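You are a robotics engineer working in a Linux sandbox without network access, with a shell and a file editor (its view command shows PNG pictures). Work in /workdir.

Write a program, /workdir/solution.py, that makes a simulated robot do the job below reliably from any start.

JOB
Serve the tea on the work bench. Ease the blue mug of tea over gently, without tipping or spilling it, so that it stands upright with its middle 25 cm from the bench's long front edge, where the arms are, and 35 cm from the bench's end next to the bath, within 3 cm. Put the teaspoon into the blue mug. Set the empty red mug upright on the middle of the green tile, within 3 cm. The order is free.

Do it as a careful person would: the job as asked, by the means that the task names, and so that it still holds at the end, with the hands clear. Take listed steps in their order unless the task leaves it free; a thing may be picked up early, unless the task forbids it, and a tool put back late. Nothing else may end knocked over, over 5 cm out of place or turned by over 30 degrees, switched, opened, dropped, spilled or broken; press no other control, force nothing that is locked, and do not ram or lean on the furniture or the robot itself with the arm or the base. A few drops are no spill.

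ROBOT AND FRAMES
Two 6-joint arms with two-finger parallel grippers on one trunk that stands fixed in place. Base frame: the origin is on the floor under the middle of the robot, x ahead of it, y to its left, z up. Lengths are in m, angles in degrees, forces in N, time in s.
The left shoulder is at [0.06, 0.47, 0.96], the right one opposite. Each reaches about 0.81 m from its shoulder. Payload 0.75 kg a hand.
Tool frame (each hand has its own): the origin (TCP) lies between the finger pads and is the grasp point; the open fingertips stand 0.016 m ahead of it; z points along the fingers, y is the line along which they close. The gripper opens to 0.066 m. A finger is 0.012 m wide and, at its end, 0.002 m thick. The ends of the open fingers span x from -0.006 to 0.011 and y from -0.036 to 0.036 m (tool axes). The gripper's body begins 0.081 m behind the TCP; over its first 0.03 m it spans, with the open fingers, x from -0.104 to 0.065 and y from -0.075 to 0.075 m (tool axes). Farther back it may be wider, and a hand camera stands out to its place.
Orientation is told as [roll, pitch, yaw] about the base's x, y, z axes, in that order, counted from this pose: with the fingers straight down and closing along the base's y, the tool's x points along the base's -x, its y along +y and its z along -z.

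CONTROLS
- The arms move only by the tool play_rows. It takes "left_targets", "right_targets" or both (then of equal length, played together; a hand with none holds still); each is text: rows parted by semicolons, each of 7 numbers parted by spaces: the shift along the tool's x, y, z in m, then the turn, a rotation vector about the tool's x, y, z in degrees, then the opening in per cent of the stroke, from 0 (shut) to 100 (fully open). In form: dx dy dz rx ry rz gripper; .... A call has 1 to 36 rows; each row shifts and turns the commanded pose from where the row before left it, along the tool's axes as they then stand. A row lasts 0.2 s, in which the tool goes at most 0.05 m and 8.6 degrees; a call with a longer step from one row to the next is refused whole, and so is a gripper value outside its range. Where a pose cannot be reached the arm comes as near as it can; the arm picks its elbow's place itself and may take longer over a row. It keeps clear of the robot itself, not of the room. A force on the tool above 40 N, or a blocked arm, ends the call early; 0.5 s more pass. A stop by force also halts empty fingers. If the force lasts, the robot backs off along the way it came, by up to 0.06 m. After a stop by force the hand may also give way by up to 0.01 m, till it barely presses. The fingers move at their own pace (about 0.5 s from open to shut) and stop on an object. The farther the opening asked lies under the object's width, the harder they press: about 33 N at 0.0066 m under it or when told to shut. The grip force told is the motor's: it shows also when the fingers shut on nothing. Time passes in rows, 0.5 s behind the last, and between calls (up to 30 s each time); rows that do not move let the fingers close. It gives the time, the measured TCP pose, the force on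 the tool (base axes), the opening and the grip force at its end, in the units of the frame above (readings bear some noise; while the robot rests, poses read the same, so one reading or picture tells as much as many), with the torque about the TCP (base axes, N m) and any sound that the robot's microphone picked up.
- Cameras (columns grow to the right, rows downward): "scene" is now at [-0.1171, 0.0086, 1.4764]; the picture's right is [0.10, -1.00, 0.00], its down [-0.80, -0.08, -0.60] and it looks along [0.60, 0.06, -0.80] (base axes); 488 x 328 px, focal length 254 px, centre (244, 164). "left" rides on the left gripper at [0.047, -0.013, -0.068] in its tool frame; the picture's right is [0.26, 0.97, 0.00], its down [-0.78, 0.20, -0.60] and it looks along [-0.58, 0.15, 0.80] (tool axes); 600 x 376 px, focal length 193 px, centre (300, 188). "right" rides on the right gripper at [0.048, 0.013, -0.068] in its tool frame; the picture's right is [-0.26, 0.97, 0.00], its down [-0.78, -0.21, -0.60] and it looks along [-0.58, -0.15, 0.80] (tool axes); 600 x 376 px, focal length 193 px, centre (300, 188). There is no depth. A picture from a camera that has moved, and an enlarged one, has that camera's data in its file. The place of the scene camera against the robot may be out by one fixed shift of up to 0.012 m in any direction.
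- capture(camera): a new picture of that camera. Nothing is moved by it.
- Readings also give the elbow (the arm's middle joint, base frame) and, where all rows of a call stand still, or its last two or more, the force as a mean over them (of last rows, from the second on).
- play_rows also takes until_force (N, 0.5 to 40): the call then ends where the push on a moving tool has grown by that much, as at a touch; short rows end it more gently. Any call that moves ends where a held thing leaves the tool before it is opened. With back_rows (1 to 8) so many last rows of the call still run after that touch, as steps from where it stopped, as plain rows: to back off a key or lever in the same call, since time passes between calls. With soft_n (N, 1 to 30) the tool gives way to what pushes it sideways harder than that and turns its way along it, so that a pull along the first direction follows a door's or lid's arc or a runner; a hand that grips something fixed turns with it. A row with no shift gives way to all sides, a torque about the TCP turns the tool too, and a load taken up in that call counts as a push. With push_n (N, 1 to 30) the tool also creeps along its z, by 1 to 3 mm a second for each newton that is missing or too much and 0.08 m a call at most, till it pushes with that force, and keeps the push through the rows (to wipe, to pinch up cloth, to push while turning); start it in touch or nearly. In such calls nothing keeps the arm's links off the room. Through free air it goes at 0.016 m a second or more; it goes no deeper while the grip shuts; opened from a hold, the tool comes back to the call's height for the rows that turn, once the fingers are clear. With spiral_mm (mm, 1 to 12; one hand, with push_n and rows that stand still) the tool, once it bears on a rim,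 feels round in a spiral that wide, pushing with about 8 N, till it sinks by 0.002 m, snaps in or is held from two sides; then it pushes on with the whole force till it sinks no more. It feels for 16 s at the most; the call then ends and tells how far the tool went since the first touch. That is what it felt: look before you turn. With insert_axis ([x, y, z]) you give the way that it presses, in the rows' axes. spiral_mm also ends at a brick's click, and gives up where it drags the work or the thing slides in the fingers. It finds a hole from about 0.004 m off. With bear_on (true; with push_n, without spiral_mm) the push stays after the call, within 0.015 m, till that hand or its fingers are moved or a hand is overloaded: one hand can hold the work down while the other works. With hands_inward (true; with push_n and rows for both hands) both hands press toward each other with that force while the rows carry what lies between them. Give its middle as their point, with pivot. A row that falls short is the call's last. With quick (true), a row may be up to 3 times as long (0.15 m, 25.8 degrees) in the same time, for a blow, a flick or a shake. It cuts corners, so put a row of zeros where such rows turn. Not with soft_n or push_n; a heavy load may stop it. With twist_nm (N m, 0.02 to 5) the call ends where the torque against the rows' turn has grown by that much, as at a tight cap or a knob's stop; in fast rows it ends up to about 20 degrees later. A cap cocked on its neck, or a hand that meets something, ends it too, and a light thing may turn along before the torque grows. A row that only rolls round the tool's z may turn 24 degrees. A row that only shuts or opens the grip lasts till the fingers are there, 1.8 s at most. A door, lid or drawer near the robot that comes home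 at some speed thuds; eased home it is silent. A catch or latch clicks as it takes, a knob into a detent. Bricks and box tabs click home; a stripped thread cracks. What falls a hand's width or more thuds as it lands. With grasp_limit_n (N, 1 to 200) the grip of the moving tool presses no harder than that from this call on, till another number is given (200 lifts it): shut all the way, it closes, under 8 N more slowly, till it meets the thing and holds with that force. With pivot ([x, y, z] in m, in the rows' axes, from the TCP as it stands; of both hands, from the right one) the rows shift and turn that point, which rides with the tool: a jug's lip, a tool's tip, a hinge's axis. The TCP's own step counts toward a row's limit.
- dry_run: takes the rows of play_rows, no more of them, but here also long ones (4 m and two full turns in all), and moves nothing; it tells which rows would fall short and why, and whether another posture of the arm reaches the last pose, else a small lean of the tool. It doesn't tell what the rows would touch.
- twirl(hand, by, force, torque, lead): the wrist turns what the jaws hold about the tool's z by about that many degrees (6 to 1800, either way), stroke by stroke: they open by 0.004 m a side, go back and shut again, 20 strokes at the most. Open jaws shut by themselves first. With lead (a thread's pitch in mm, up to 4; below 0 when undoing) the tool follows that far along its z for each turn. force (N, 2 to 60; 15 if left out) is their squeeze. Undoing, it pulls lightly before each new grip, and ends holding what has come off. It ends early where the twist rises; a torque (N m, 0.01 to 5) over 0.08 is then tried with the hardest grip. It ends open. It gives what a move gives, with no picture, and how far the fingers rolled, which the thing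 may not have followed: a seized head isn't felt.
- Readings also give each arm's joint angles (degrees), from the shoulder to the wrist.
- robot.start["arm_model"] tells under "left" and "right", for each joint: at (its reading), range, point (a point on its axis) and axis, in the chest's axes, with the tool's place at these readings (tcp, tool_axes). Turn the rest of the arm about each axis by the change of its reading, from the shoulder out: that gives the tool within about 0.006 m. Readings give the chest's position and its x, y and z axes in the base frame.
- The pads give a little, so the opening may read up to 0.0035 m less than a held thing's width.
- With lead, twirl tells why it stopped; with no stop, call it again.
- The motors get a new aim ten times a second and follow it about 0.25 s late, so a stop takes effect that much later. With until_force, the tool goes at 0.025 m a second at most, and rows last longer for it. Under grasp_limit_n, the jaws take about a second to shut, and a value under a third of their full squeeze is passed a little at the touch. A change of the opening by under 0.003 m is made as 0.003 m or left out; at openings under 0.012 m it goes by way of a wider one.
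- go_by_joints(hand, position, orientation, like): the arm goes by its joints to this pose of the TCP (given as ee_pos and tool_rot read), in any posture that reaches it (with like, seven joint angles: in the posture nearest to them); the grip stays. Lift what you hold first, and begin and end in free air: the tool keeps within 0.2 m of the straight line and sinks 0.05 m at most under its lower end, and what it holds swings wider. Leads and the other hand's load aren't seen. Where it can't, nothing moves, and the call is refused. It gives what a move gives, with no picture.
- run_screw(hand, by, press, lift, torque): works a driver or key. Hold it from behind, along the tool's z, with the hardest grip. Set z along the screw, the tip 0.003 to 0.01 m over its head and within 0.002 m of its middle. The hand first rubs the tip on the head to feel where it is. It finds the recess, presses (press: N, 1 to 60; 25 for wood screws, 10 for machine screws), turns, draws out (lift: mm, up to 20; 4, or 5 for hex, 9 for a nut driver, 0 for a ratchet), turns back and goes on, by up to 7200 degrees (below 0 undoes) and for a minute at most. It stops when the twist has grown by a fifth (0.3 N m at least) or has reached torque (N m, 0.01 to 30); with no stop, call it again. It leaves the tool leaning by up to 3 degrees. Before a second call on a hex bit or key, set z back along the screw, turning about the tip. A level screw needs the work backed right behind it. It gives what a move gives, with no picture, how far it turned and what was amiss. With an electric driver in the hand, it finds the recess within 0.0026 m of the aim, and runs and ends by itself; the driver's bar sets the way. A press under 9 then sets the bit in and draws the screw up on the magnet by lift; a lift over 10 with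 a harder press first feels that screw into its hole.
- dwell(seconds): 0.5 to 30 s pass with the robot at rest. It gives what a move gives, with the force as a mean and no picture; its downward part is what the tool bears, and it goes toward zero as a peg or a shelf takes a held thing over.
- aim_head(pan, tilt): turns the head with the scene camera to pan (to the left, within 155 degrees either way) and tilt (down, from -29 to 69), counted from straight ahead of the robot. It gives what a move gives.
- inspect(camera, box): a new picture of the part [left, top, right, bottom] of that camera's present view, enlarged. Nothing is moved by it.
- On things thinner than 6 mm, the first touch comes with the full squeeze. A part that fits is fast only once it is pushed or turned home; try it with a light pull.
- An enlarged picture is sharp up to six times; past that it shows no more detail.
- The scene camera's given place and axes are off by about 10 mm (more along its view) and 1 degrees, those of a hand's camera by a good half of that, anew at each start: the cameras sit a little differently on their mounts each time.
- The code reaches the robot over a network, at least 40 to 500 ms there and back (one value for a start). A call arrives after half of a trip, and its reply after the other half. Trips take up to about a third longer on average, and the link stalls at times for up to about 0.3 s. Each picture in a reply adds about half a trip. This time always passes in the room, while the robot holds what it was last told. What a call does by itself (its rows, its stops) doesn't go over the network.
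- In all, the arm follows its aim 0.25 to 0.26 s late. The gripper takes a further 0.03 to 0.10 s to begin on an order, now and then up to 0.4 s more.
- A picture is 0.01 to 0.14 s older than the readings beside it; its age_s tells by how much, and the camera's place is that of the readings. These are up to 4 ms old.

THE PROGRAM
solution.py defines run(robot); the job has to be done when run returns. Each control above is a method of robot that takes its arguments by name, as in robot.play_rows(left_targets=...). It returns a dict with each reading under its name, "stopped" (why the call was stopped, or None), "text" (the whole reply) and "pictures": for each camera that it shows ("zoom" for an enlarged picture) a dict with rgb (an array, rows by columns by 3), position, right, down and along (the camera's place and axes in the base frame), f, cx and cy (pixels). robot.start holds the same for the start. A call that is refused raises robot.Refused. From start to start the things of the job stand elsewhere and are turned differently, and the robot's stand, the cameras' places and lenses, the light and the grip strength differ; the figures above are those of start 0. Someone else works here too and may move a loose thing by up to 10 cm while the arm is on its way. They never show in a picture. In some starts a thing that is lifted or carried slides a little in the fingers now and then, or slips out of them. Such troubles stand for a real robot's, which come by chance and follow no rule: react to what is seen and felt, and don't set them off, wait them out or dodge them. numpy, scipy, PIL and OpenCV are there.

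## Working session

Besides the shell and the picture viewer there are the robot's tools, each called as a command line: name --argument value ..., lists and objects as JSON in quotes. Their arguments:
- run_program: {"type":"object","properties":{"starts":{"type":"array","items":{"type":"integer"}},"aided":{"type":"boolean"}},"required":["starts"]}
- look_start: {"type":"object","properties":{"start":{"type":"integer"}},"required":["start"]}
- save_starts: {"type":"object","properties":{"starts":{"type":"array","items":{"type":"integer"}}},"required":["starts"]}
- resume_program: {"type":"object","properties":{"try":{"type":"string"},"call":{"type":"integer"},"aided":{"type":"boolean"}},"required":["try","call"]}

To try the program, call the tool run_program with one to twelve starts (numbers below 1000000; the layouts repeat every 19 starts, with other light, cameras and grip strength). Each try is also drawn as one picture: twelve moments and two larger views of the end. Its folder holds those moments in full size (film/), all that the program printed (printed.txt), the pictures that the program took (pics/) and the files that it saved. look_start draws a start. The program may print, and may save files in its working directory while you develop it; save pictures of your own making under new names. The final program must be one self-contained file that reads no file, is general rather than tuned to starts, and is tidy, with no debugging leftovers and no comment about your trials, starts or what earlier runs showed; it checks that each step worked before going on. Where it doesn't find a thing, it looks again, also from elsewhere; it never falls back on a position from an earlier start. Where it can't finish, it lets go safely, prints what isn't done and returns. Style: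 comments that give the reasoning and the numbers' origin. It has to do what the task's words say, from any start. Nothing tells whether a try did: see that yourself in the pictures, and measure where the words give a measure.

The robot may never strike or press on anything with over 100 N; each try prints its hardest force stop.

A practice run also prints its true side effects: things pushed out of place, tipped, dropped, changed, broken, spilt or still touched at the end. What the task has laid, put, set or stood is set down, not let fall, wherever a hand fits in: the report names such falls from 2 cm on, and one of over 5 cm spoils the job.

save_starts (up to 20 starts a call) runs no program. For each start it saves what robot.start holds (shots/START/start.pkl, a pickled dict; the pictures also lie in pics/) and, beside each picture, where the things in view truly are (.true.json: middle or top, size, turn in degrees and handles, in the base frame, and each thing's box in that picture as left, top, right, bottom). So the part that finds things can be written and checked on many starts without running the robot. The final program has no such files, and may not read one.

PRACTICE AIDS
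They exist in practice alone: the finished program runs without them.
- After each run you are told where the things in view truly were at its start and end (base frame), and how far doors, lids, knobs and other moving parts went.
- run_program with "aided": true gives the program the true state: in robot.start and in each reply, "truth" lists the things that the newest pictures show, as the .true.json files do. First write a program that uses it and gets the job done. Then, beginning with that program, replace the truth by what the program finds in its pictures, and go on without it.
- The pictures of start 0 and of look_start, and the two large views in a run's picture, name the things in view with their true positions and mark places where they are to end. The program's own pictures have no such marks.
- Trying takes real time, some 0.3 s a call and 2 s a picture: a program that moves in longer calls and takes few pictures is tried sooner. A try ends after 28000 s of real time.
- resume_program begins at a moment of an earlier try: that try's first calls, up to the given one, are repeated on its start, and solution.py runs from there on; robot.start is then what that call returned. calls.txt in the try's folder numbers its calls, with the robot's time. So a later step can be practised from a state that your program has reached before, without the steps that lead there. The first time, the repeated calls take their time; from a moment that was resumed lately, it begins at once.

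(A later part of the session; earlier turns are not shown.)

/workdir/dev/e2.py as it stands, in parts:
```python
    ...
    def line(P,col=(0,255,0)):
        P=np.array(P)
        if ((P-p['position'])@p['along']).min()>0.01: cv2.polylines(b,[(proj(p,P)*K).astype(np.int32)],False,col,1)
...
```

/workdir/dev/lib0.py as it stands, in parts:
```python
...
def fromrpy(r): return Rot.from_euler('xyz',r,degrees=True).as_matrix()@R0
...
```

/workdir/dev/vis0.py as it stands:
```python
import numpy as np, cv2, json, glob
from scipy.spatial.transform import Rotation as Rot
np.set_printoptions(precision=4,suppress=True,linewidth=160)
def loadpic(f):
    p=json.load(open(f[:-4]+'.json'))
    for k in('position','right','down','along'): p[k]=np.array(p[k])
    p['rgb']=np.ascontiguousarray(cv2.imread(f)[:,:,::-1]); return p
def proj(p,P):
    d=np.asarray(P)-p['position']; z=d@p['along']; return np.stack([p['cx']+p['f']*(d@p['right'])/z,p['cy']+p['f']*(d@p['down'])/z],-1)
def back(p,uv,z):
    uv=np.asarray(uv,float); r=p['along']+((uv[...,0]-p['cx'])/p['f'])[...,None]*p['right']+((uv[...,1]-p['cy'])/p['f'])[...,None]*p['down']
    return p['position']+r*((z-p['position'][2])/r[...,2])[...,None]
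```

run_program --starts '[1,2,3,4,5,6,7,8,9,10]' --aided true

```text
start 1: the program ran to its end; ended at 47 s after 36 calls; force stops 0; side effects: none; picture: runs/006_start1/film.png
truly, at the start (base frame, m): mug middle [0.467, -0.034, 0.907], turned 180.0 degrees; work bench top [0.64, 0.37, 0.86], turned -180.0 degrees; teaspoon middle [0.343, -0.249, 0.867], turned -177.0 degrees; mug middle [0.413, 0.313, 0.907], turned 180.0 degrees; wall tile middle [0.523, 0.157, 0.863], turned -1.0 degrees; roller wheel middle [0.535, -0.33, 0.881], turned to 0.0 degrees (shut 0.0, open 360.0)
truly, at the end (base frame, m): mug middle [0.467, -0.034, 0.907], turned 180.0 degrees; work bench top [0.64, 0.37, 0.86], turned -180.0 degrees; teaspoon middle [0.343, -0.249, 0.867], turned -177.0 degrees; mug middle [0.413, 0.313, 0.907], turned 180.0 degrees; wall tile middle [0.523, 0.157, 0.863], turned -1.0 degrees; roller wheel middle [0.535, -0.33, 0.881], turned to 0.0 degrees (shut 0.0, open 360.0); seam roller middle [0.621, -0.342, 0.875], turned 180.0 degrees; stud finder button middle [0.592, 0.64, 0.891], slid to -0.0 (shut 0.0, open 0.003); levelling wedge middle [0.61, 0.495, 0.868], turned -180.0 degrees
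truly, parts that move: roller wheel turns from 0 (shut) to 360 (open) degrees: 0 at the start, 0 to 0 on the way, 0 at the end; stud finder button slides from 0 (shut) to 3 (open) mm: -0 at the start, -0 to -0 on the way, -0 at the end; damp meter button slides from 0 (shut) to 3 (open) mm: -0 at the start, -0 to -0 on the way, -0 at the end

start 2: the program ran to its end; ended at 36 s after 36 calls; force stops 0; side effects: none; picture: runs/006_start2/film.png
truly, at the start (base frame, m): mug middle [0.359, 0.182, 0.907], turned 180.0 degrees; work bench top [0.59, 0.42, 0.86], turned -180.0 degrees; teaspoon middle [0.26, -0.085, 0.867], turned -62.0 degrees; mug middle [0.331, 0.418, 0.907], turned 180.0 degrees; wall tile middle [0.52, 0.25, 0.863], turned -180.0 degrees; roller wheel middle [0.485, -0.28, 0.881], turned to 0.0 degrees (shut 0.0, open 360.0); thread tape middle [0.64, 0.18, 0.868], turned -180.0 degrees
truly, at the end (base frame, m): mug middle [0.359, 0.182, 0.907], turned 180.0 degrees; work bench top [0.59, 0.42, 0.86], turned -180.0 degrees; teaspoon middle [0.26, -0.085, 0.867], turned -62.0 degrees; mug middle [0.331, 0.418, 0.907], turned 180.0 degrees; wall tile middle [0.52, 0.25, 0.863], turned -180.0 degrees; levelling wedge middle [0.56, 0.545, 0.868], turned -180.0 degrees; roller wheel middle [0.485, -0.28, 0.881], turned to 0.0 degrees (shut 0.0, open 360.0); thread tape middle [0.64, 0.18, 0.868], turned -180.0 degrees; stud finder button middle [0.542, 0.69, 0.891], slid to -0.0 (shut 0.0, open 0.003); carpenter's pencil middle [0.58, 0.59, 0.863], turned -180.0 degrees; stud finder middle [0.55, 0.69, 0.874], turned -90.0 degrees
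truly, parts that move: roller wheel turns from 0 (shut) to 360 (open) degrees: 0 at the start, 0 to 0 on the way, 0 at the end; damp meter button slides from 0 (shut) to 3 (open) mm: -0 at the start, -0 to -0 on the way, -0 at the end; stud finder button slides from 0 (shut) to 3 (open) mm: -0 at the start, -0 to -0 on the way, -0 at the end

start 3: the program ran to its end; ended at 41 s after 36 calls; force stops 0; side effects: none; picture: runs/006_start3/film.png
truly, at the start (base frame, m): mug middle [0.416, 0.029, 0.907], turned 180.0 degrees; work bench top [0.64, 0.37, 0.86], turned 180.0 degrees; teaspoon middle [0.434, -0.295, 0.867], turned -112.0 degrees; mug middle [0.383, 0.194, 0.907], turned 180.0 degrees; wall tile middle [0.53, 0.198, 0.863], turned 179.0 degrees; roller wheel middle [0.535, -0.33, 0.881], turned to 0.0 degrees (shut 0.0, open 360.0)
truly, at the end (base frame, m): mug middle [0.416, 0.029, 0.907], turned 180.0 degrees; work bench top [0.64, 0.37, 0.86], turned 180.0 degrees; teaspoon middle [0.434, -0.295, 0.867], turned -112.0 degrees; mug middle [0.383, 0.194, 0.907], turned 180.0 degrees; wall tile middle [0.53, 0.198, 0.863], turned 179.0 degrees; roller wheel middle [0.535, -0.33, 0.881], turned to 0.0 degrees (shut 0.0, open 360.0); seam roller middle [0.621, -0.342, 0.875], turned 180.0 degrees; stud finder button middle [0.592, 0.64, 0.891], slid to -0.0 (shut 0.0, open 0.003); levelling wedge middle [0.61, 0.495, 0.868], turned 180.0 degrees
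truly, parts that move: roller wheel turns from 0 (shut) to 360 (open) degrees: 0 at the start, 0 to 0 on the way, 0 at the end; stud finder button slides from 0 (shut) to 3 (open) mm: -0 at the start, -0 to -0 on the way, -0 at the end

start 4: the program ran to its end; ended at 33 s after 36 calls; force stops 0; side effects: none; picture: runs/006_start4/film.png
truly, at the start (base frame, m): mug middle [0.35, 0.137, 0.907], turned 180.0 degrees; work bench top [0.59, 0.37, 0.86], turned -180.0 degrees; teaspoon middle [0.286, -0.15, 0.867], turned -111.0 degrees; mug middle [0.278, 0.361, 0.907], turned 180.0 degrees; wall tile middle [0.481, 0.307, 0.863], turned -96.0 degrees; roller wheel middle [0.485, -0.33, 0.881], turned to 0.0 degrees (shut 0.0, open 360.0); levelling wedge middle [0.56, 0.495, 0.868], turned -180.0 degrees; seam roller middle [0.571, -0.342, 0.875], turned 180.0 degrees
truly, at the end (base frame, m): mug middle [0.35, 0.137, 0.907], turned 180.0 degrees; work bench top [0.59, 0.37, 0.86], turned -180.0 degrees; teaspoon middle [0.286, -0.15, 0.867], turned -111.0 degrees; mug middle [0.278, 0.361, 0.907], turned 180.0 degrees; wall tile middle [0.481, 0.307, 0.863], turned -96.0 degrees; stud finder button middle [0.542, 0.64, 0.891], slid to -0.0 (shut 0.0, open 0.003); levelling wedge middle [0.56, 0.495, 0.868], turned -180.0 degrees; roller wheel middle [0.485, -0.33, 0.881], turned to 0.0 degrees (shut 0.0, open 360.0); thread tape middle [0.64, 0.13, 0.868], turned -180.0 degrees; carpenter's pencil middle [0.58, 0.54, 0.863], turned -180.0 degrees; stud finder middle [0.55, 0.64, 0.874], turned -90.0 degrees; damp meter button middle [0.542, 0.74, 0.891], slid to -0.0 (shut 0.0, open 0.003)
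truly, parts that move: roller wheel turns from 0 (shut) to 360 (open) degrees: 0 at the start, 0 to 0 on the way, 0 at the end; stud finder button slides from 0 (shut) to 3 (open) mm: -0 at the start, -0 to -0 on the way, -0 at the end; damp meter button slides from 0 (shut) to 3 (open) mm: -0 at the start, -0 to -0 on the way, -0 at the end

start 5: the program ran to its end; ended at 33 s after 36 calls; force stops 0; side effects: none; picture: runs/006_start5/film.png
truly, at the start (base frame, m): mug middle [0.451, 0.101, 0.907], turned 180.0 degrees; work bench top [0.59, 0.42, 0.86], turned 180.0 degrees; teaspoon middle [0.456, -0.175, 0.867], turned 10.0 degrees; mug middle [0.356, 0.202, 0.907], turned 180.0 degrees; wall tile middle [0.52, 0.25, 0.863], turned 180.0 degrees; roller wheel middle [0.485, -0.28, 0.881], turned to 0.0 degrees (shut 0.0, open 360.0)
truly, at the end (base frame, m): mug middle [0.451, 0.101, 0.907], turned 180.0 degrees; work bench top [0.59, 0.42, 0.86], turned 180.0 degrees; teaspoon middle [0.456, -0.175, 0.867], turned 10.0 degrees; mug middle [0.334, 0.274, 0.907], turned 178.0 degrees; wall tile middle [0.52, 0.25, 0.863], turned 180.0 degrees; roller wheel middle [0.485, -0.28, 0.881], turned to 0.0 degrees (shut 0.0, open 360.0); seam roller middle [0.571, -0.292, 0.875], turned 180.0 degrees; thread tape middle [0.64, 0.18, 0.868], turned 180.0 degrees; tape measure middle [0.72, 0.07, 0.893], turned 180.0 degrees; levelling wedge middle [0.56, 0.545, 0.868], turned 180.0 degrees; stud finder button middle [0.542, 0.69, 0.891], slid to -0.0 (shut 0.0, open 0.003); carpenter's pencil middle [0.58, 0.59, 0.863], turned 180.0 degrees; stud finder middle [0.55, 0.69, 0.874], turned -90.0 degrees
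truly, parts that move: roller wheel turns from 0 (shut) to 360 (open) degrees: 0 at the start, 0 to 0 on the way, 0 at the end; stud finder button slides from 0 (shut) to 3 (open) mm: -0 at the start, -0 to -0 on the way, -0 at the end; heat gun switch turns from 0 (shut) to 50 (open) degrees: -0 at the start, -0 to -0 on the way, -0 at the end; sprayer pump slides from 0 (shut) to 55 (open) mm: -0 at the start, -0 to -0 on the way, -0 at the end

start 6: the program ran to its end; ended at 34 s after 36 calls; force stops 0; side effects: none; picture: runs/006_start6/film.png
truly, at the start (base frame, m): mug middle [0.444, 0.018, 0.907], turned 180.0 degrees; work bench top [0.64, 0.37, 0.86], turned -180.0 degrees; teaspoon middle [0.417, -0.319, 0.867], turned 99.0 degrees; mug middle [0.424, 0.24, 0.907], turned 180.0 degrees; wall tile middle [0.57, 0.2, 0.863], turned -180.0 degrees; roller wheel middle [0.535, -0.33, 0.881], turned to 0.0 degrees (shut 0.0, open 360.0)
truly, at the end (base frame, m): mug middle [0.444, 0.018, 0.907], turned 180.0 degrees; work bench top [0.64, 0.37, 0.86], turned -180.0 degrees; teaspoon middle [0.417, -0.319, 0.867], turned 99.0 degrees; mug middle [0.424, 0.24, 0.907], turned 180.0 degrees; wall tile middle [0.57, 0.2, 0.863], turned -180.0 degrees; roller wheel middle [0.535, -0.33, 0.881], turned to 0.0 degrees (shut 0.0, open 360.0); seam roller middle [0.621, -0.342, 0.875], turned 180.0 degrees; stud finder button middle [0.592, 0.64, 0.891], slid to -0.0 (shut 0.0, open 0.003); levelling wedge middle [0.61, 0.495, 0.868], turned -180.0 degrees
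truly, parts that move: roller wheel turns from 0 (shut) to 360 (open) degrees: 0 at the start, 0 to 0 on the way, 0 at the end; stud finder button slides from 0 (shut) to 3 (open) mm: -0 at the start, -0 to -0 on the way, -0 at the end; board screw 4 slides from 0 (shut) to 20 (open) mm: 0 at the start, 0 to 0 on the way, 0 at the end

start 7: the program ran to its end; ended at 37 s after 36 calls; force stops 0; side effects: none; picture: runs/006_start7/film.png
truly, at the start (base frame, m): mug middle [0.424, -0.124, 0.907], turned 180.0 degrees; work bench top [0.64, 0.32, 0.86], turned -180.0 degrees; teaspoon middle [0.362, -0.393, 0.867], turned -86.0 degrees; mug middle [0.399, 0.147, 0.907], turned 180.0 degrees; wall tile middle [0.57, 0.15, 0.863], turned -180.0 degrees; roller wheel middle [0.535, -0.38, 0.881], turned to 0.0 degrees (shut 0.0, open 360.0)
truly, at the end (base frame, m): mug middle [0.424, -0.124, 0.907], turned 180.0 degrees; work bench top [0.64, 0.32, 0.86], turned -180.0 degrees; teaspoon middle [0.362, -0.393, 0.867], turned -86.0 degrees; mug middle [0.399, 0.147, 0.907], turned 180.0 degrees; wall tile middle [0.57, 0.15, 0.863], turned -180.0 degrees; roller wheel middle [0.535, -0.38, 0.881], turned to 0.0 degrees (shut 0.0, open 360.0); seam roller middle [0.621, -0.392, 0.875], turned 180.0 degrees; levelling wedge middle [0.61, 0.445, 0.868], turned -180.0 degrees; stud finder middle [0.6, 0.59, 0.874], turned -90.0 degrees
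truly, parts that move: roller wheel turns from 0 (shut) to 360 (open) degrees: 0 at the start, 0 to 0 on the way, 0 at the end; stud finder button slides from 0 (shut) to 3 (open) mm: -0 at the start, -0 to -0 on the way, -0 at the end; damp meter button slides from 0 (shut) to 3 (open) mm: -0 at the start, -0 to -0 on the way, -0 at the end

start 8: the program ran to its end; ended at 40 s after 36 calls; force stops 0; side effects: none; picture: runs/006_start8/film.png
truly, at the start (base frame, m): mug middle [0.404, 0.0, 0.907], turned 180.0 degrees; work bench top [0.59, 0.32, 0.86], turned 180.0 degrees; teaspoon middle [0.288, -0.203, 0.867], turned 132.0 degrees; mug middle [0.348, 0.33, 0.907], turned 180.0 degrees; wall tile middle [0.426, 0.166, 0.863], turned 109.0 degrees; thread tape middle [0.64, 0.08, 0.868], turned 180.0 degrees; roller wheel middle [0.485, -0.38, 0.881], turned to 0.0 degrees (shut 0.0, open 360.0)
truly, at the end (base frame, m): mug middle [0.404, 0.0, 0.907], turned 180.0 degrees; work bench top [0.59, 0.32, 0.86], turned 180.0 degrees; teaspoon middle [0.288, -0.203, 0.867], turned 132.0 degrees; mug middle [0.348, 0.33, 0.907], turned 180.0 degrees; wall tile middle [0.426, 0.166, 0.863], turned 109.0 degrees; roller wheel middle [0.485, -0.38, 0.881], turned to 0.0 degrees (shut 0.0, open 360.0); stud finder button middle [0.542, 0.59, 0.891], slid to -0.0 (shut 0.0, open 0.003); levelling wedge middle [0.56, 0.445, 0.868], turned 180.0 degrees; stud finder middle [0.55, 0.59, 0.874], turned -90.0 degrees; damp meter button middle [0.542, 0.69, 0.891], slid to -0.0 (shut 0.0, open 0.003); carpenter's pencil middle [0.58, 0.49, 0.863], turned 180.0 degrees; seam roller middle [0.571, -0.392, 0.875], turned 180.0 degrees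; damp meter middle [0.546, 0.69, 0.874], turned -90.0 degrees; thread tape middle [0.64, 0.08, 0.868], turned 180.0 degrees
truly, parts that move: roller wheel turns from 0 (shut) to 360 (open) degrees: 0 at the start, 0 to 0 on the way, 0 at the end; stud finder button slides from 0 (shut) to 3 (open) mm: -0 at the start, -0 to -0 on the way, -0 at the end; damp meter button slides from 0 (shut) to 3 (open) mm: -0 at the start, -0 to -0 on the way, -0 at the end

start 9: the program ran to its end; ended at 37 s after 36 calls; force stops 0; side effects: none; picture: runs/006_start9/film.png
truly, at the start (base frame, m): mug middle [0.466, 0.08, 0.907], turned 180.0 degrees; work bench top [0.64, 0.42, 0.86], turned -180.0 degrees; teaspoon middle [0.462, -0.283, 0.867], turned 113.0 degrees; mug middle [0.412, 0.413, 0.907], turned 180.0 degrees; wall tile middle [0.497, 0.251, 0.863], turned -53.0 degrees; roller wheel middle [0.535, -0.28, 0.881], turned to 0.0 degrees (shut 0.0, open 360.0)
truly, at the end (base frame, m): mug middle [0.466, 0.08, 0.907], turned 180.0 degrees; work bench top [0.64, 0.42, 0.86], turned -180.0 degrees; teaspoon middle [0.462, -0.283, 0.867], turned 113.0 degrees; mug middle [0.412, 0.413, 0.907], turned 180.0 degrees; wall tile middle [0.497, 0.251, 0.863], turned -53.0 degrees; roller wheel middle [0.535, -0.28, 0.881], turned to 0.0 degrees (shut 0.0, open 360.0); seam roller middle [0.621, -0.292, 0.875], turned 180.0 degrees; thread tape middle [0.69, 0.18, 0.868], turned -180.0 degrees; tape measure middle [0.77, 0.07, 0.893], turned 180.0 degrees; levelling wedge middle [0.61, 0.545, 0.868], turned -180.0 degrees
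truly, parts that move: roller wheel turns from 0 (shut) to 360 (open) degrees: 0 at the start, 0 to 0 on the way, 0 at the end; damp meter button slides from 0 (shut) to 3 (open) mm: -0 at the start, -0 to -0 on the way, -0 at the end; heat gun switch turns from 0 (shut) to 50 (open) degrees: -0 at the start, -0 to -0 on the way, -0 at the end

start 10: the program ran to its end; ended at 29 s after 36 calls; force stops 0; side effects: none; picture: runs/006_start10/film.png
truly, at the start (base frame, m): mug middle [0.451, 0.118, 0.907], turned 180.0 degrees; work bench top [0.69, 0.37, 0.86], turned 180.0 degrees; teaspoon middle [0.396, -0.353, 0.867], turned -25.0 degrees; mug middle [0.38, 0.344, 0.907], turned 180.0 degrees; wall tile middle [0.62, 0.2, 0.863], turned 180.0 degrees
truly, at the end (base frame, m): mug middle [0.451, 0.118, 0.907], turned 180.0 degrees; work bench top [0.69, 0.37, 0.86], turned 180.0 degrees; teaspoon middle [0.396, -0.353, 0.867], turned -25.0 degrees; mug middle [0.38, 0.344, 0.907], turned 180.0 degrees; wall tile middle [0.62, 0.2, 0.863], turned 180.0 degrees; roller wheel middle [0.585, -0.33, 0.881], turned to 0.0 degrees (shut 0.0, open 360.0); thread tape middle [0.74, 0.13, 0.868], turned 180.0 degrees
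truly, parts that move: roller wheel turns from 0 (shut) to 360 (open) degrees: 0 at the start, 0 to 0 on the way, 0 at the end
```

run_program --starts '[11,12,13,14,15,16,17,18]' --aided true

```text
start 11: the program ran to its end; ended at 30 s after 36 calls; force stops 0; side effects: none; picture: runs/007_start11/film.png
truly, at the start (base frame, m): mug middle [0.409, -0.075, 0.907], turned 180.0 degrees; work bench top [0.64, 0.37, 0.86], turned 180.0 degrees; teaspoon middle [0.367, -0.242, 0.867], turned 133.0 degrees; mug middle [0.361, 0.158, 0.907], turned 180.0 degrees; wall tile middle [0.57, 0.2, 0.863], turned 180.0 degrees; roller wheel middle [0.535, -0.33, 0.881], turned to 0.0 degrees (shut 0.0, open 360.0)
truly, at the end (base frame, m): mug middle [0.409, -0.075, 0.907], turned 180.0 degrees; work bench top [0.64, 0.37, 0.86], turned 180.0 degrees; teaspoon middle [0.367, -0.242, 0.867], turned 133.0 degrees; mug middle [0.361, 0.158, 0.907], turned 180.0 degrees; wall tile middle [0.57, 0.2, 0.863], turned 180.0 degrees; roller wheel middle [0.535, -0.33, 0.881], turned to 0.0 degrees (shut 0.0, open 360.0); seam roller middle [0.621, -0.342, 0.875], turned 180.0 degrees; levelling wedge middle [0.61, 0.495, 0.868], turned 180.0 degrees
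truly, parts that move: roller wheel turns from 0 (shut) to 360 (open) degrees: 0 at the start, 0 to 0 on the way, 0 at the end; stud finder button slides from 0 (shut) to 3 (open) mm: -0 at the start, -0 to -0 on the way, -0 at the end

start 12: the program ran to its end; ended at 31 s after 36 calls; force stops 0; side effects: none; picture: runs/007_start12/film.png
truly, at the start (base frame, m): mug middle [0.444, -0.002, 0.907], turned 180.0 degrees; work bench top [0.59, 0.37, 0.86], turned -180.0 degrees; teaspoon middle [0.356, -0.269, 0.867], turned 5.0 degrees; mug middle [0.352, 0.139, 0.907], turned 180.0 degrees; wall tile middle [0.52, 0.2, 0.863], turned -180.0 degrees; roller wheel middle [0.485, -0.33, 0.881], turned to 0.0 degrees (shut 0.0, open 360.0)
truly, at the end (base frame, m): mug middle [0.444, -0.002, 0.907], turned 180.0 degrees; work bench top [0.59, 0.37, 0.86], turned -180.0 degrees; teaspoon middle [0.356, -0.269, 0.867], turned 5.0 degrees; mug middle [0.352, 0.139, 0.907], turned 180.0 degrees; wall tile middle [0.52, 0.2, 0.863], turned -180.0 degrees; roller wheel middle [0.485, -0.33, 0.881], turned to 0.0 degrees (shut 0.0, open 360.0); seam roller middle [0.571, -0.342, 0.875], turned 180.0 degrees; levelling wedge middle [0.56, 0.495, 0.868], turned -180.0 degrees; carpenter's pencil middle [0.58, 0.54, 0.863], turned -180.0 degrees; stud finder middle [0.55, 0.64, 0.874], turned -90.0 degrees; tape measure middle [0.72, 0.02, 0.893], turned 180.0 degrees; thread tape middle [0.64, 0.13, 0.868], turned -180.0 degrees
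truly, parts that move: roller wheel turns from 0 (shut) to 360 (open) degrees: 0 at the start, 0 to 0 on the way, 0 at the end; stud finder button slides from 0 (shut) to 3 (open) mm: -0 at the start, -0 to -0 on the way, -0 at the end

start 13: the program ran to its end; ended at 33 s after 36 calls; force stops 0; side effects: none; picture: runs/007_start13/film.png
truly, at the start (base frame, m): mug middle [0.348, -0.106, 0.907], turned 180.0 degrees; work bench top [0.59, 0.32, 0.86], turned 180.0 degrees; teaspoon middle [0.357, -0.32, 0.867], turned 80.0 degrees; mug middle [0.279, 0.161, 0.907], turned 180.0 degrees; wall tile middle [0.485, 0.073, 0.863], turned -102.0 degrees; roller wheel middle [0.485, -0.38, 0.881], turned to 0.0 degrees (shut 0.0, open 360.0); seam roller middle [0.571, -0.392, 0.875], turned 180.0 degrees; thread tape middle [0.64, 0.08, 0.868], turned 180.0 degrees
truly, at the end (base frame, m): mug middle [0.348, -0.106, 0.907], turned 180.0 degrees; work bench top [0.59, 0.32, 0.86], turned 180.0 degrees; teaspoon middle [0.357, -0.32, 0.867], turned 80.0 degrees; mug middle [0.279, 0.161, 0.907], turned 180.0 degrees; wall tile middle [0.485, 0.073, 0.863], turned -102.0 degrees; roller wheel middle [0.485, -0.38, 0.881], turned to 0.0 degrees (shut 0.0, open 360.0); levelling wedge middle [0.56, 0.445, 0.868], turned 180.0 degrees; stud finder middle [0.55, 0.59, 0.874], turned -90.0 degrees; seam roller middle [0.571, -0.392, 0.875], turned 180.0 degrees; carpenter's pencil middle [0.58, 0.49, 0.863], turned 180.0 degrees; damp meter middle [0.546, 0.69, 0.874], turned -90.0 degrees
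truly, parts that move: roller wheel turns from 0 (shut) to 360 (open) degrees: 0 at the start, 0 to 0 on the way, 0 at the end; stud finder button slides from 0 (shut) to 3 (open) mm: -0 at the start, -0 to -0 on the way, -0 at the end; damp meter button slides from 0 (shut) to 3 (open) mm: -0 at the start, -0 to -0 on the way, -0 at the end

start 14: the program ran to its end; ended at 39 s after 36 calls; force stops 0; side effects: none; picture: runs/007_start14/film.png
truly, at the start (base frame, m): mug middle [0.376, 0.053, 0.907], turned 180.0 degrees; work bench top [0.59, 0.37, 0.86], turned 180.0 degrees; teaspoon middle [0.298, -0.228, 0.867], turned 158.0 degrees; mug middle [0.337, 0.386, 0.907], turned 180.0 degrees; wall tile middle [0.52, 0.2, 0.863], turned 180.0 degrees; roller wheel middle [0.485, -0.33, 0.881], turned to 0.0 degrees (shut 0.0, open 360.0); thread tape middle [0.64, 0.13, 0.868], turned 180.0 degrees
truly, at the end (base frame, m): mug middle [0.376, 0.053, 0.907], turned 180.0 degrees; work bench top [0.59, 0.37, 0.86], turned 180.0 degrees; teaspoon middle [0.298, -0.228, 0.867], turned 158.0 degrees; mug middle [0.337, 0.386, 0.907], turned 180.0 degrees; wall tile middle [0.52, 0.2, 0.863], turned 180.0 degrees; roller wheel middle [0.485, -0.33, 0.881], turned to 0.0 degrees (shut 0.0, open 360.0); levelling wedge middle [0.56, 0.495, 0.868], turned 180.0 degrees; stud finder button middle [0.542, 0.64, 0.891], slid to -0.0 (shut 0.0, open 0.003); carpenter's pencil middle [0.58, 0.54, 0.863], turned 180.0 degrees; stud finder middle [0.55, 0.64, 0.874], turned -90.0 degrees; seam roller middle [0.571, -0.342, 0.875], turned 180.0 degrees; thread tape middle [0.64, 0.13, 0.868], turned 180.0 degrees; damp meter button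 middle [0.542, 0.74, 0.891], slid to -0.0 (shut 0.0, open 0.003)
truly, parts that move: roller wheel turns from 0 (shut) to 360 (open) degrees: 0 at the start, 0 to 0 on the way, 0 at the end; damp meter button slides from 0 (shut) to 3 (open) mm: -0 at the start, -0 to -0 on the way, -0 at the end; stud finder button slides from 0 (shut) to 3 (open) mm: -0 at the start, -0 to -0 on the way, -0 at the end

start 15: the program ran to its end; ended at 33 s after 36 calls; force stops 0; side effects: none; picture: runs/007_start15/film.png
truly, at the start (base frame, m): mug middle [0.422, 0.098, 0.907], turned 180.0 degrees; work bench top [0.59, 0.42, 0.86], turned -180.0 degrees; teaspoon middle [0.323, -0.064, 0.867], turned -78.0 degrees; mug middle [0.335, 0.369, 0.907], turned 180.0 degrees; wall tile middle [0.449, 0.231, 0.863], turned 3.0 degrees; roller wheel middle [0.485, -0.28, 0.881], turned to 0.0 degrees (shut 0.0, open 360.0)
truly, at the end (base frame, m): mug middle [0.422, 0.098, 0.907], turned 180.0 degrees; work bench top [0.59, 0.42, 0.86], turned -180.0 degrees; teaspoon middle [0.323, -0.064, 0.867], turned -78.0 degrees; mug middle [0.335, 0.369, 0.907], turned 180.0 degrees; wall tile middle [0.449, 0.231, 0.863], turned 3.0 degrees; roller wheel middle [0.485, -0.28, 0.881], turned to 0.0 degrees (shut 0.0, open 360.0); seam roller middle [0.571, -0.292, 0.875], turned 180.0 degrees; thread tape middle [0.64, 0.18, 0.868], turned -180.0 degrees; levelling wedge middle [0.56, 0.545, 0.868], turned -180.0 degrees; tape measure middle [0.72, 0.07, 0.893], turned 180.0 degrees; carpenter's pencil middle [0.58, 0.59, 0.863], turned -180.0 degrees; stud finder middle [0.55, 0.69, 0.874], turned -90.0 degrees
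truly, parts that move: roller wheel turns from 0 (shut) to 360 (open) degrees: 0 at the start, 0 to 0 on the way, 0 at the end; stud finder button slides from 0 (shut) to 3 (open) mm: -0 at the start, -0 to -0 on the way, -0 at the end; damp meter button slides from 0 (shut) to 3 (open) mm: -0 at the start, -0 to -0 on the way, -0 at the end

start 16: the program ran to its end; ended at 36 s after 36 calls; force stops 0; side effects: none; picture: runs/007_start16/film.png
truly, at the start (base frame, m): mug middle [0.377, 0.044, 0.907], turned 180.0 degrees; work bench top [0.59, 0.47, 0.86], turned -180.0 degrees; teaspoon middle [0.298, -0.137, 0.867], turned 157.0 degrees; mug middle [0.29, 0.328, 0.907], turned 180.0 degrees; wall tile middle [0.449, 0.338, 0.863], turned -10.0 degrees; roller wheel middle [0.485, -0.23, 0.881], turned to 0.0 degrees (shut 0.0, open 360.0); thread tape middle [0.64, 0.23, 0.868], turned -180.0 degrees
truly, at the end (base frame, m): mug middle [0.377, 0.044, 0.907], turned 180.0 degrees; work bench top [0.59, 0.47, 0.86], turned -180.0 degrees; teaspoon middle [0.282, -0.209, 0.867], turned -180.0 degrees; mug middle [0.29, 0.328, 0.907], turned 180.0 degrees; wall tile middle [0.449, 0.338, 0.863], turned -10.0 degrees; roller wheel middle [0.485, -0.23, 0.881], turned to 0.0 degrees (shut 0.0, open 360.0); seam roller middle [0.571, -0.242, 0.875], turned 180.0 degrees; levelling wedge middle [0.56, 0.595, 0.868], turned -180.0 degrees; carpenter's pencil middle [0.58, 0.64, 0.863], turned -180.0 degrees; stud finder button middle [0.542, 0.74, 0.891], slid to -0.0 (shut 0.0, open 0.003)
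truly, parts that move: roller wheel turns from 0 (shut) to 360 (open) degrees: 0 at the start, 0 to 0 on the way, 0 at the end; stud finder button slides from 0 (shut) to 3 (open) mm: -0 at the start, -0 to -0 on the way, -0 at the end

start 17: the program ran to its end; ended at 33 s after 36 calls; force stops 0; side effects: none; picture: runs/007_start17/film.png
truly, at the start (base frame, m): mug middle [0.425, 0.013, 0.907], turned 180.0 degrees; work bench top [0.64, 0.37, 0.86], turned -180.0 degrees; teaspoon middle [0.395, -0.111, 0.867], turned 76.0 degrees; mug middle [0.391, 0.312, 0.907], turned 180.0 degrees; wall tile middle [0.514, 0.159, 0.863], turned -172.0 degrees; roller wheel middle [0.535, -0.33, 0.881], turned to 0.0 degrees (shut 0.0, open 360.0)
truly, at the end (base frame, m): mug middle [0.425, 0.013, 0.907], turned 180.0 degrees; work bench top [0.64, 0.37, 0.86], turned -180.0 degrees; teaspoon middle [0.395, -0.111, 0.867], turned 76.0 degrees; mug middle [0.391, 0.312, 0.907], turned 180.0 degrees; wall tile middle [0.514, 0.159, 0.863], turned -172.0 degrees; roller wheel middle [0.535, -0.33, 0.881], turned to 0.0 degrees (shut 0.0, open 360.0); seam roller middle [0.621, -0.342, 0.875], turned 180.0 degrees; stud finder button middle [0.592, 0.64, 0.891], slid to -0.0 (shut 0.0, open 0.003); levelling wedge middle [0.61, 0.495, 0.868], turned -180.0 degrees
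truly, parts that move: roller wheel turns from 0 (shut) to 360 (open) degrees: 0 at the start, 0 to 0 on the way, 0 at the end; stud finder button slides from 0 (shut) to 3 (open) mm: -0 at the start, -0 to -0 on the way, -0 at the end; damp meter button slides from 0 (shut) to 3 (open) mm: -0 at the start, -0 to -0 on the way, -0 at the end

start 18: the program ran to its end; ended at 49 s after 36 calls; force stops 0; side effects: none; picture: runs/007_start18/film.png
truly, at the start (base frame, m): mug middle [0.395, -0.035, 0.907], turned 180.0 degrees; work bench top [0.59, 0.32, 0.86], turned 180.0 degrees; teaspoon middle [0.38, -0.327, 0.867], turned -103.0 degrees; mug middle [0.333, 0.314, 0.907], turned 180.0 degrees; wall tile middle [0.52, 0.15, 0.863], turned 180.0 degrees; roller wheel middle [0.485, -0.38, 0.881], turned to 0.0 degrees (shut 0.0, open 360.0)
truly, at the end (base frame, m): mug middle [0.395, -0.035, 0.907], turned 180.0 degrees; work bench top [0.59, 0.32, 0.86], turned 180.0 degrees; teaspoon middle [0.38, -0.327, 0.867], turned -103.0 degrees; mug middle [0.333, 0.314, 0.907], turned 180.0 degrees; wall tile middle [0.52, 0.15, 0.863], turned 180.0 degrees; roller wheel middle [0.485, -0.38, 0.881], turned to 0.0 degrees (shut 0.0, open 360.0); stud finder button middle [0.542, 0.59, 0.891], slid to -0.0 (shut 0.0, open 0.003); levelling wedge middle [0.56, 0.445, 0.868], turned 180.0 degrees; seam roller middle [0.571, -0.392, 0.875], turned 180.0 degrees; stud finder middle [0.55, 0.59, 0.874], turned -90.0 degrees; carpenter's pencil middle [0.58, 0.49, 0.863], turned 180.0 degrees; damp meter middle [0.546, 0.69, 0.874], turned -90.0 degrees
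truly, parts that move: roller wheel turns from 0 (shut) to 360 (open) degrees: 0 at the start, 0 to 0 on the way, 0 at the end; stud finder button slides from 0 (shut) to 3 (open) mm: -0 at the start, -0 to -0 on the way, -0 at the end; damp meter button slides from 0 (shut) to 3 (open) mm: -0 at the start, -0 to -0 on the way, -0 at the end
```

```bash
cd /workdir; ls runs/006_start5; cat > dev/data.py <<'E'
import pickle,glob,numpy as np,cv2
def load(s):
    f=(glob.glob(f'/workdir/runs/00[67]_start{s}/**/data.pkl',recursive=True))[0]
    return pickle.load(open(f,'rb'))
def get(d,tag): return [e for e in d['data'] if e['tag']==tag]
def sheet(ims,cols,out='/workdir/dev/o.png',sc=1,labels=None):
    ims=[cv2.resize(np.ascontiguousarray(i),None,fx=sc,fy=sc,interpolation=cv2.INTER_AREA if sc<1 else cv2.INTER_CUBIC) for i in ims]
    ims=[i if i.ndim==3 else np.dstack([i]*3) for i in ims]
    H=max(i.shape[0] for i in ims);W=max(i.shape[1] for i in ims)
    M=np.zeros((-(-len(ims)//cols)*H,cols*W,3),np.uint8)
    for k,i in enumerate(ims):
        i=np.ascontiguousarray(i)
        if labels is not None: cv2.putText(i,str(labels[k]),(4,16),0,0.55,(0,255,255),1)
        M[k//cols*H:k//cols*H+i.shape[0],k%cols*W:k%cols*W+i.shape[1]]=i
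    cv2.imwrite(out,M[:,:,::-1])
E
cd dev; python3 -c "
from data import *
d=load(5)
for e in d['data']:
    print(e['tag'],[t['centre'][:2] for t in e['truth'] if t['name']=='mug'],end='; ')
sheet([e['pic']['rgb'] for e in d['data']],5,sc=.6,labels=[e['tag'] for e in d['data']])
"
```

```text
calls.txt
data.pkl
film
film.png
pics
printed.txt
solution.py
scene [[0.451, 0.101], [0.356, 0.202]]; map [[0.451, 0.101], [0.356, 0.202]]; map [[0.451, 0.101], [0.356, 0.202]]; map [[0.451, 0.101], [0.356, 0.202]]; map [[0.451, 0.101], [0.356, 0.202]]; map [[0.451, 0.101], [0.356, 0.202]]; map [[0.451, 0.101], [0.356, 0.202]]; z_blue [[0.451, 0.101], [0.356, 0.202]]; z_red [[0.451, 0.101], [0.356, 0.202]]; z_tile [[0.451, 0.101], [0.356, 0.202]]; z_spoon [[0.451, 0.101], [0.356, 0.202]]; red_high [[0.451, 0.101], [0.356, 0.202]]; tips_left [[0.451, 0.101], [0.356, 0.202]]; red_low [[0.451, 0.101], [0.34, 0.253]]; blue_high [[0.451, 0.101], [0.334, 0.274]]; blue_low [[0.451, 0.101], [0.334, 0.274]]; spoon_high [[0.451, 0.101], [0.334, 0.274]]; tips_right [[0.451, 0.101], [0.334, 0.274]]; spoon_low [[0.451, 0.101], [0.334, 0.274]]; blue_far [[0.451, 0.101], [0.334, 0.274]]; 
```

View /workdir/dev/o.png

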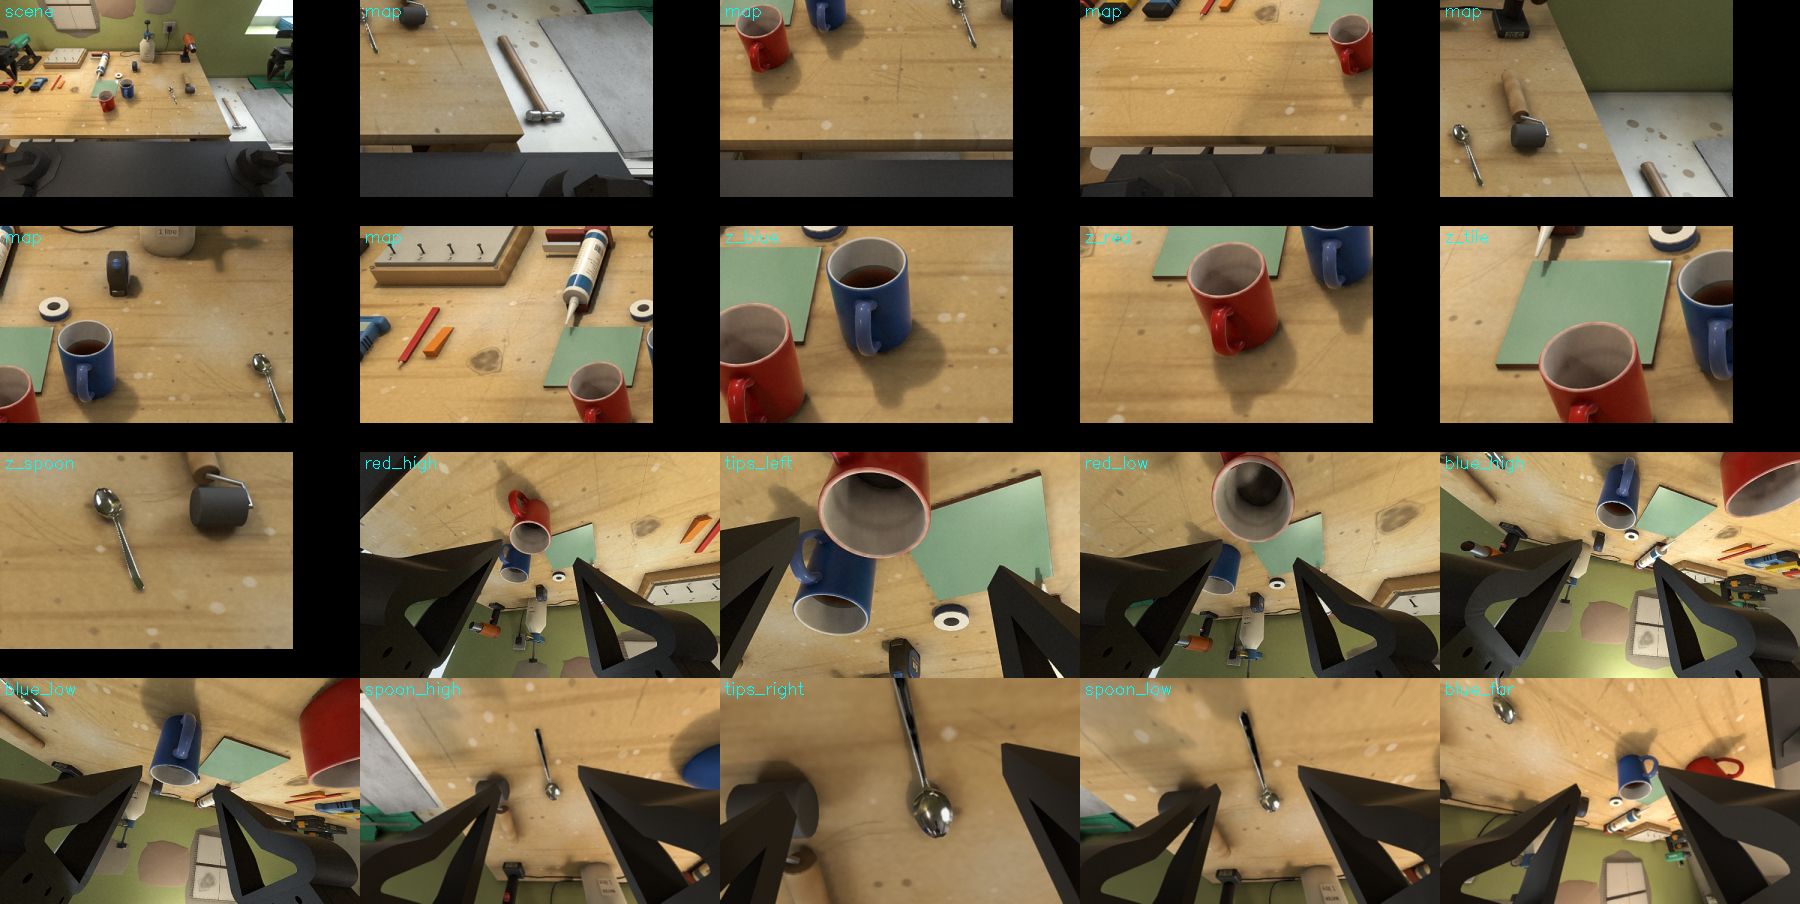

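```bash
cd /workdir/dev; python3 -c "
from data import *
ims=[];lab=[]
for s in (1,3,4,6,7,9,10,11,12,13,14,18):
    d=load(s)
    for t in ('z_tile','z_spoon','tips_right'):
        ims.append(cv2.resize(get(d,t)[0]['pic']['rgb'],(300,200),interpolation=cv2.INTER_AREA)); lab.append(s)
sheet(ims,6,labels=lab)
"
```

```text
(no output)
```

View /workdir/dev/o.png

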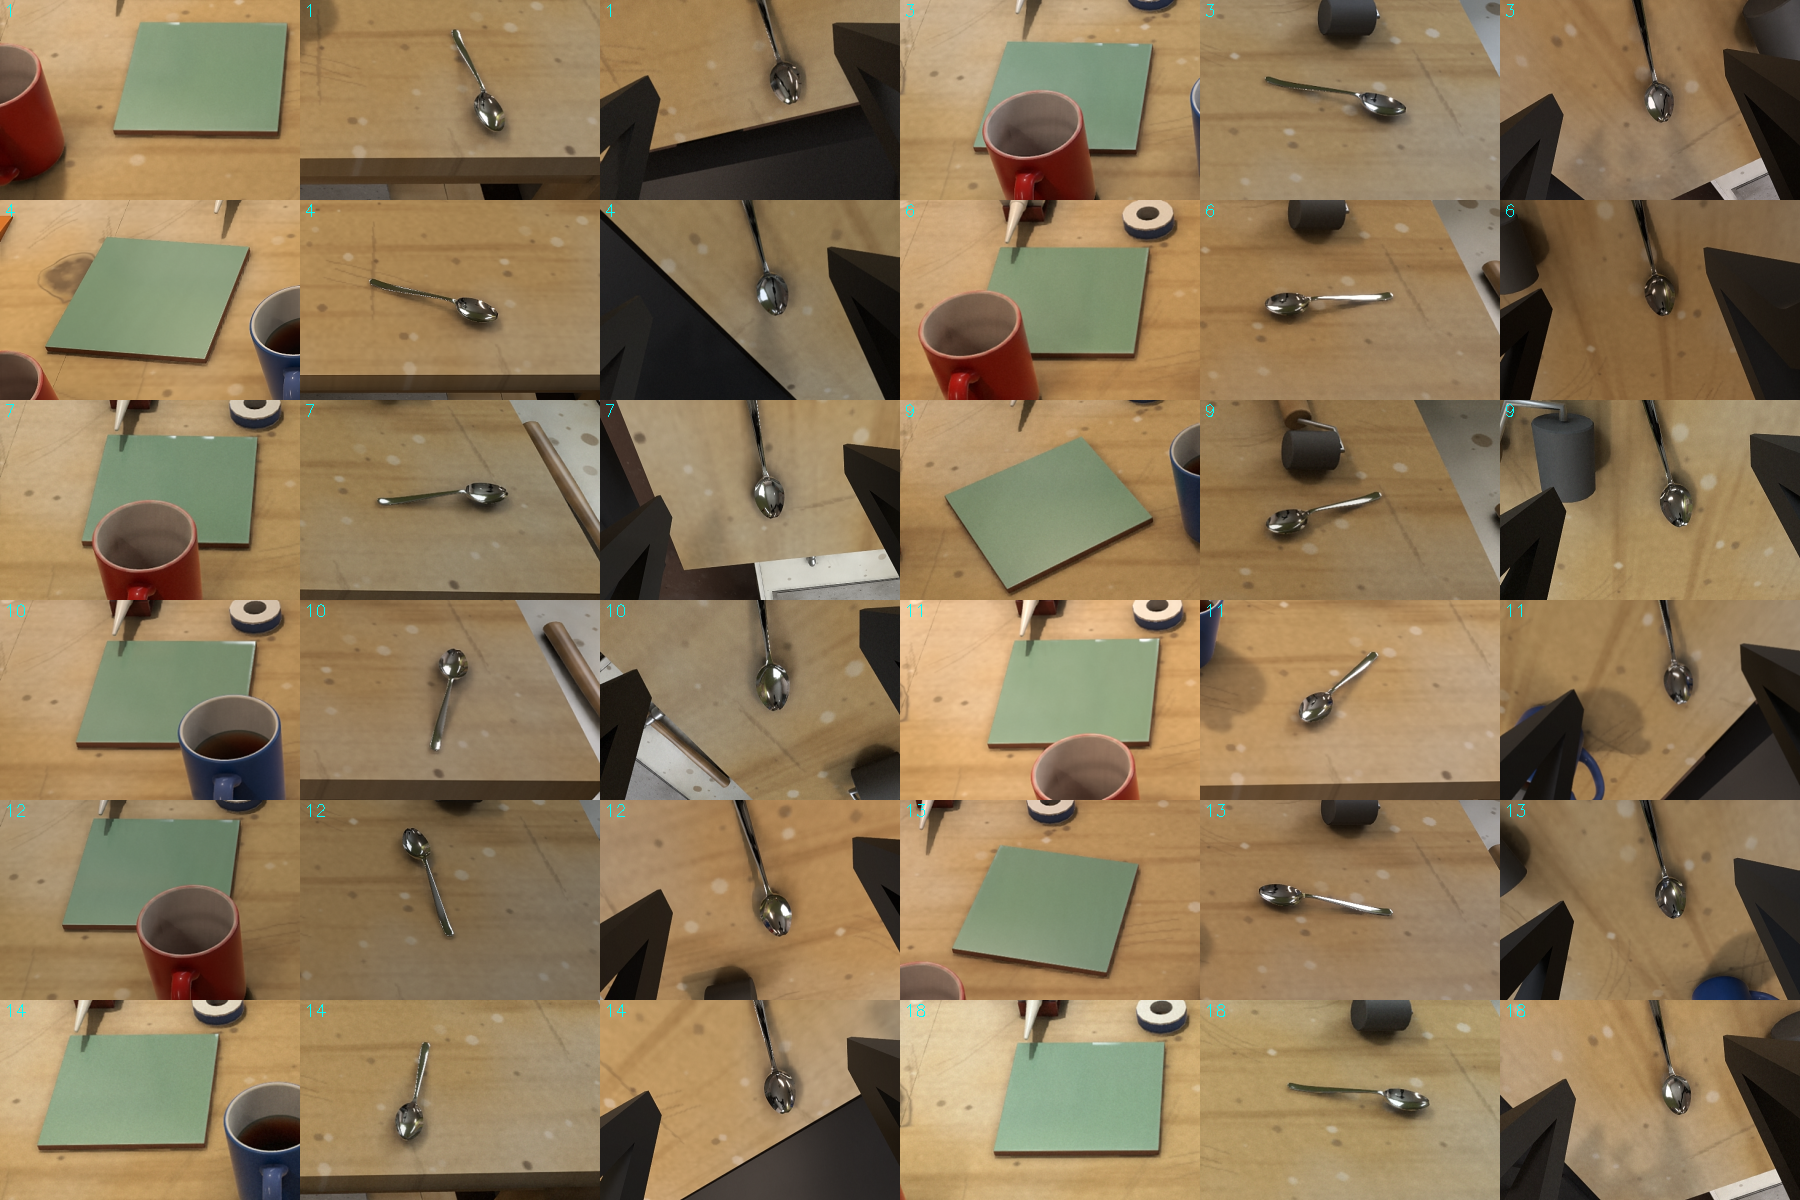

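```bash
cd /workdir/dev; cat > e7.py <<'E'
from data import *
from lib0 import *
from vis0 import proj
res={}
ims=[]
for side in('left','right'):
    acc=[]
    for s in range(1,19):
        d=load(s); e=get(d,'tips_'+side)[0]; p=e['pic']; rgb=p['rgb'].astype(np.float32)
        T=fromrpy(e['read'][side+'_tool_rot']); o=T.T@(p['position']-e['read'][side+'_ee_pos']); A=T.T@np.stack([p['right'],p['down'],p['along']],1)
        if s<3: print(side,o,A.T.ravel(),p['f'],p['cx'],p['cy'],e['read'][side+'_width'])
        # max over all open-finger pictures of this hand
        full=[x['pic']['rgb'].astype(np.float32) for x in d['data'] if x['pic']['rgb'].shape[1]==600 and not x['tag'].startswith('tips') and abs(np.linalg.norm(x['pic']['position']-x['read'][side+'_ee_pos'])-.084)<.01]
        M=np.max([f.max(2) for f in full],0); m=(M<85).astype(np.uint8)
        if side=='left': m=m[:,::-1]
        m=cv2.morphologyEx(np.ascontiguousarray(m),cv2.MORPH_OPEN,np.ones((2,2)))
        n,lab=cv2.connectedComponents(m); pts=[]
        for seed,dirs in(((150,235),[(0.45,-1),(1,-.2)]),((500,165),[(-.7,-1),(-1,.25)])):
            yy,xx=np.nonzero((lab==lab[seed[1],seed[0]])&(lab>0)); k=(yy<215)&(xx>170)&(xx<450)&((xx<305)==(seed[0]<300)); xx,yy=xx[k],yy[k]
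            if len(xx)==0: pts+= [[np.nan]*2]*2; continue
            for dd in dirs:
                j=np.argmax(xx*dd[0]+yy*dd[1]); pts.append([xx[j]+.5,yy[j]+.5])
        acc.append(pts)
    acc=np.array(acc); res[side]=acc; print(side,np.nanmedian(acc,0).ravel(),np.nanmean(acc,0).ravel(),np.nanstd(acc,0).ravel())
cam=dict(position=o,right=A[:,0],down=A[:,1],along=A[:,2],f=193,cx=300,cy=188)
for x in(-.006,0,.006,.011):
    print(x,[proj(cam,[x,y,.016]).round(1) for y in(-.036,-.033,.033,.036)])
for s in(2,9):
    d=load(s); im=cv2.resize(get(d,'spoon_high')[0]['pic']['rgb'][100:260,150:480],None,fx=5,fy=5,interpolation=cv2.INTER_CUBIC)
    im=(255*(im/255.)**.6).astype(np.uint8)
    for x in range(150,480,10): cv2.line(im,((x-150)*5,0),((x-150)*5,12 if x%50 else 900),(0,255,255),1)
    for y in range(100,260,10): cv2.line(im,(0,(y-100)*5),(12 if y%50 else 1900,(y-100)*5),(0,255,255),1)
    ims.append(im); print(s,res['right'][s-1].ravel())
sheet(ims[:1],1)
E
python3 e7.py
```

```text
Traceback (most recent call last):
  File "/workdir/dev/e7.py", line 10, in <module>
    T=fromrpy(e['read'][side+'_tool_rot']); o=T.T@(p['position']-e['read'][side+'_ee_pos']); A=T.T@np.stack([p['right'],p['down'],p['along']],1)
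              ~~~~~~~~~^^^^^^^^^^^^^^^^^^
KeyError: 'left_tool_rot'
```

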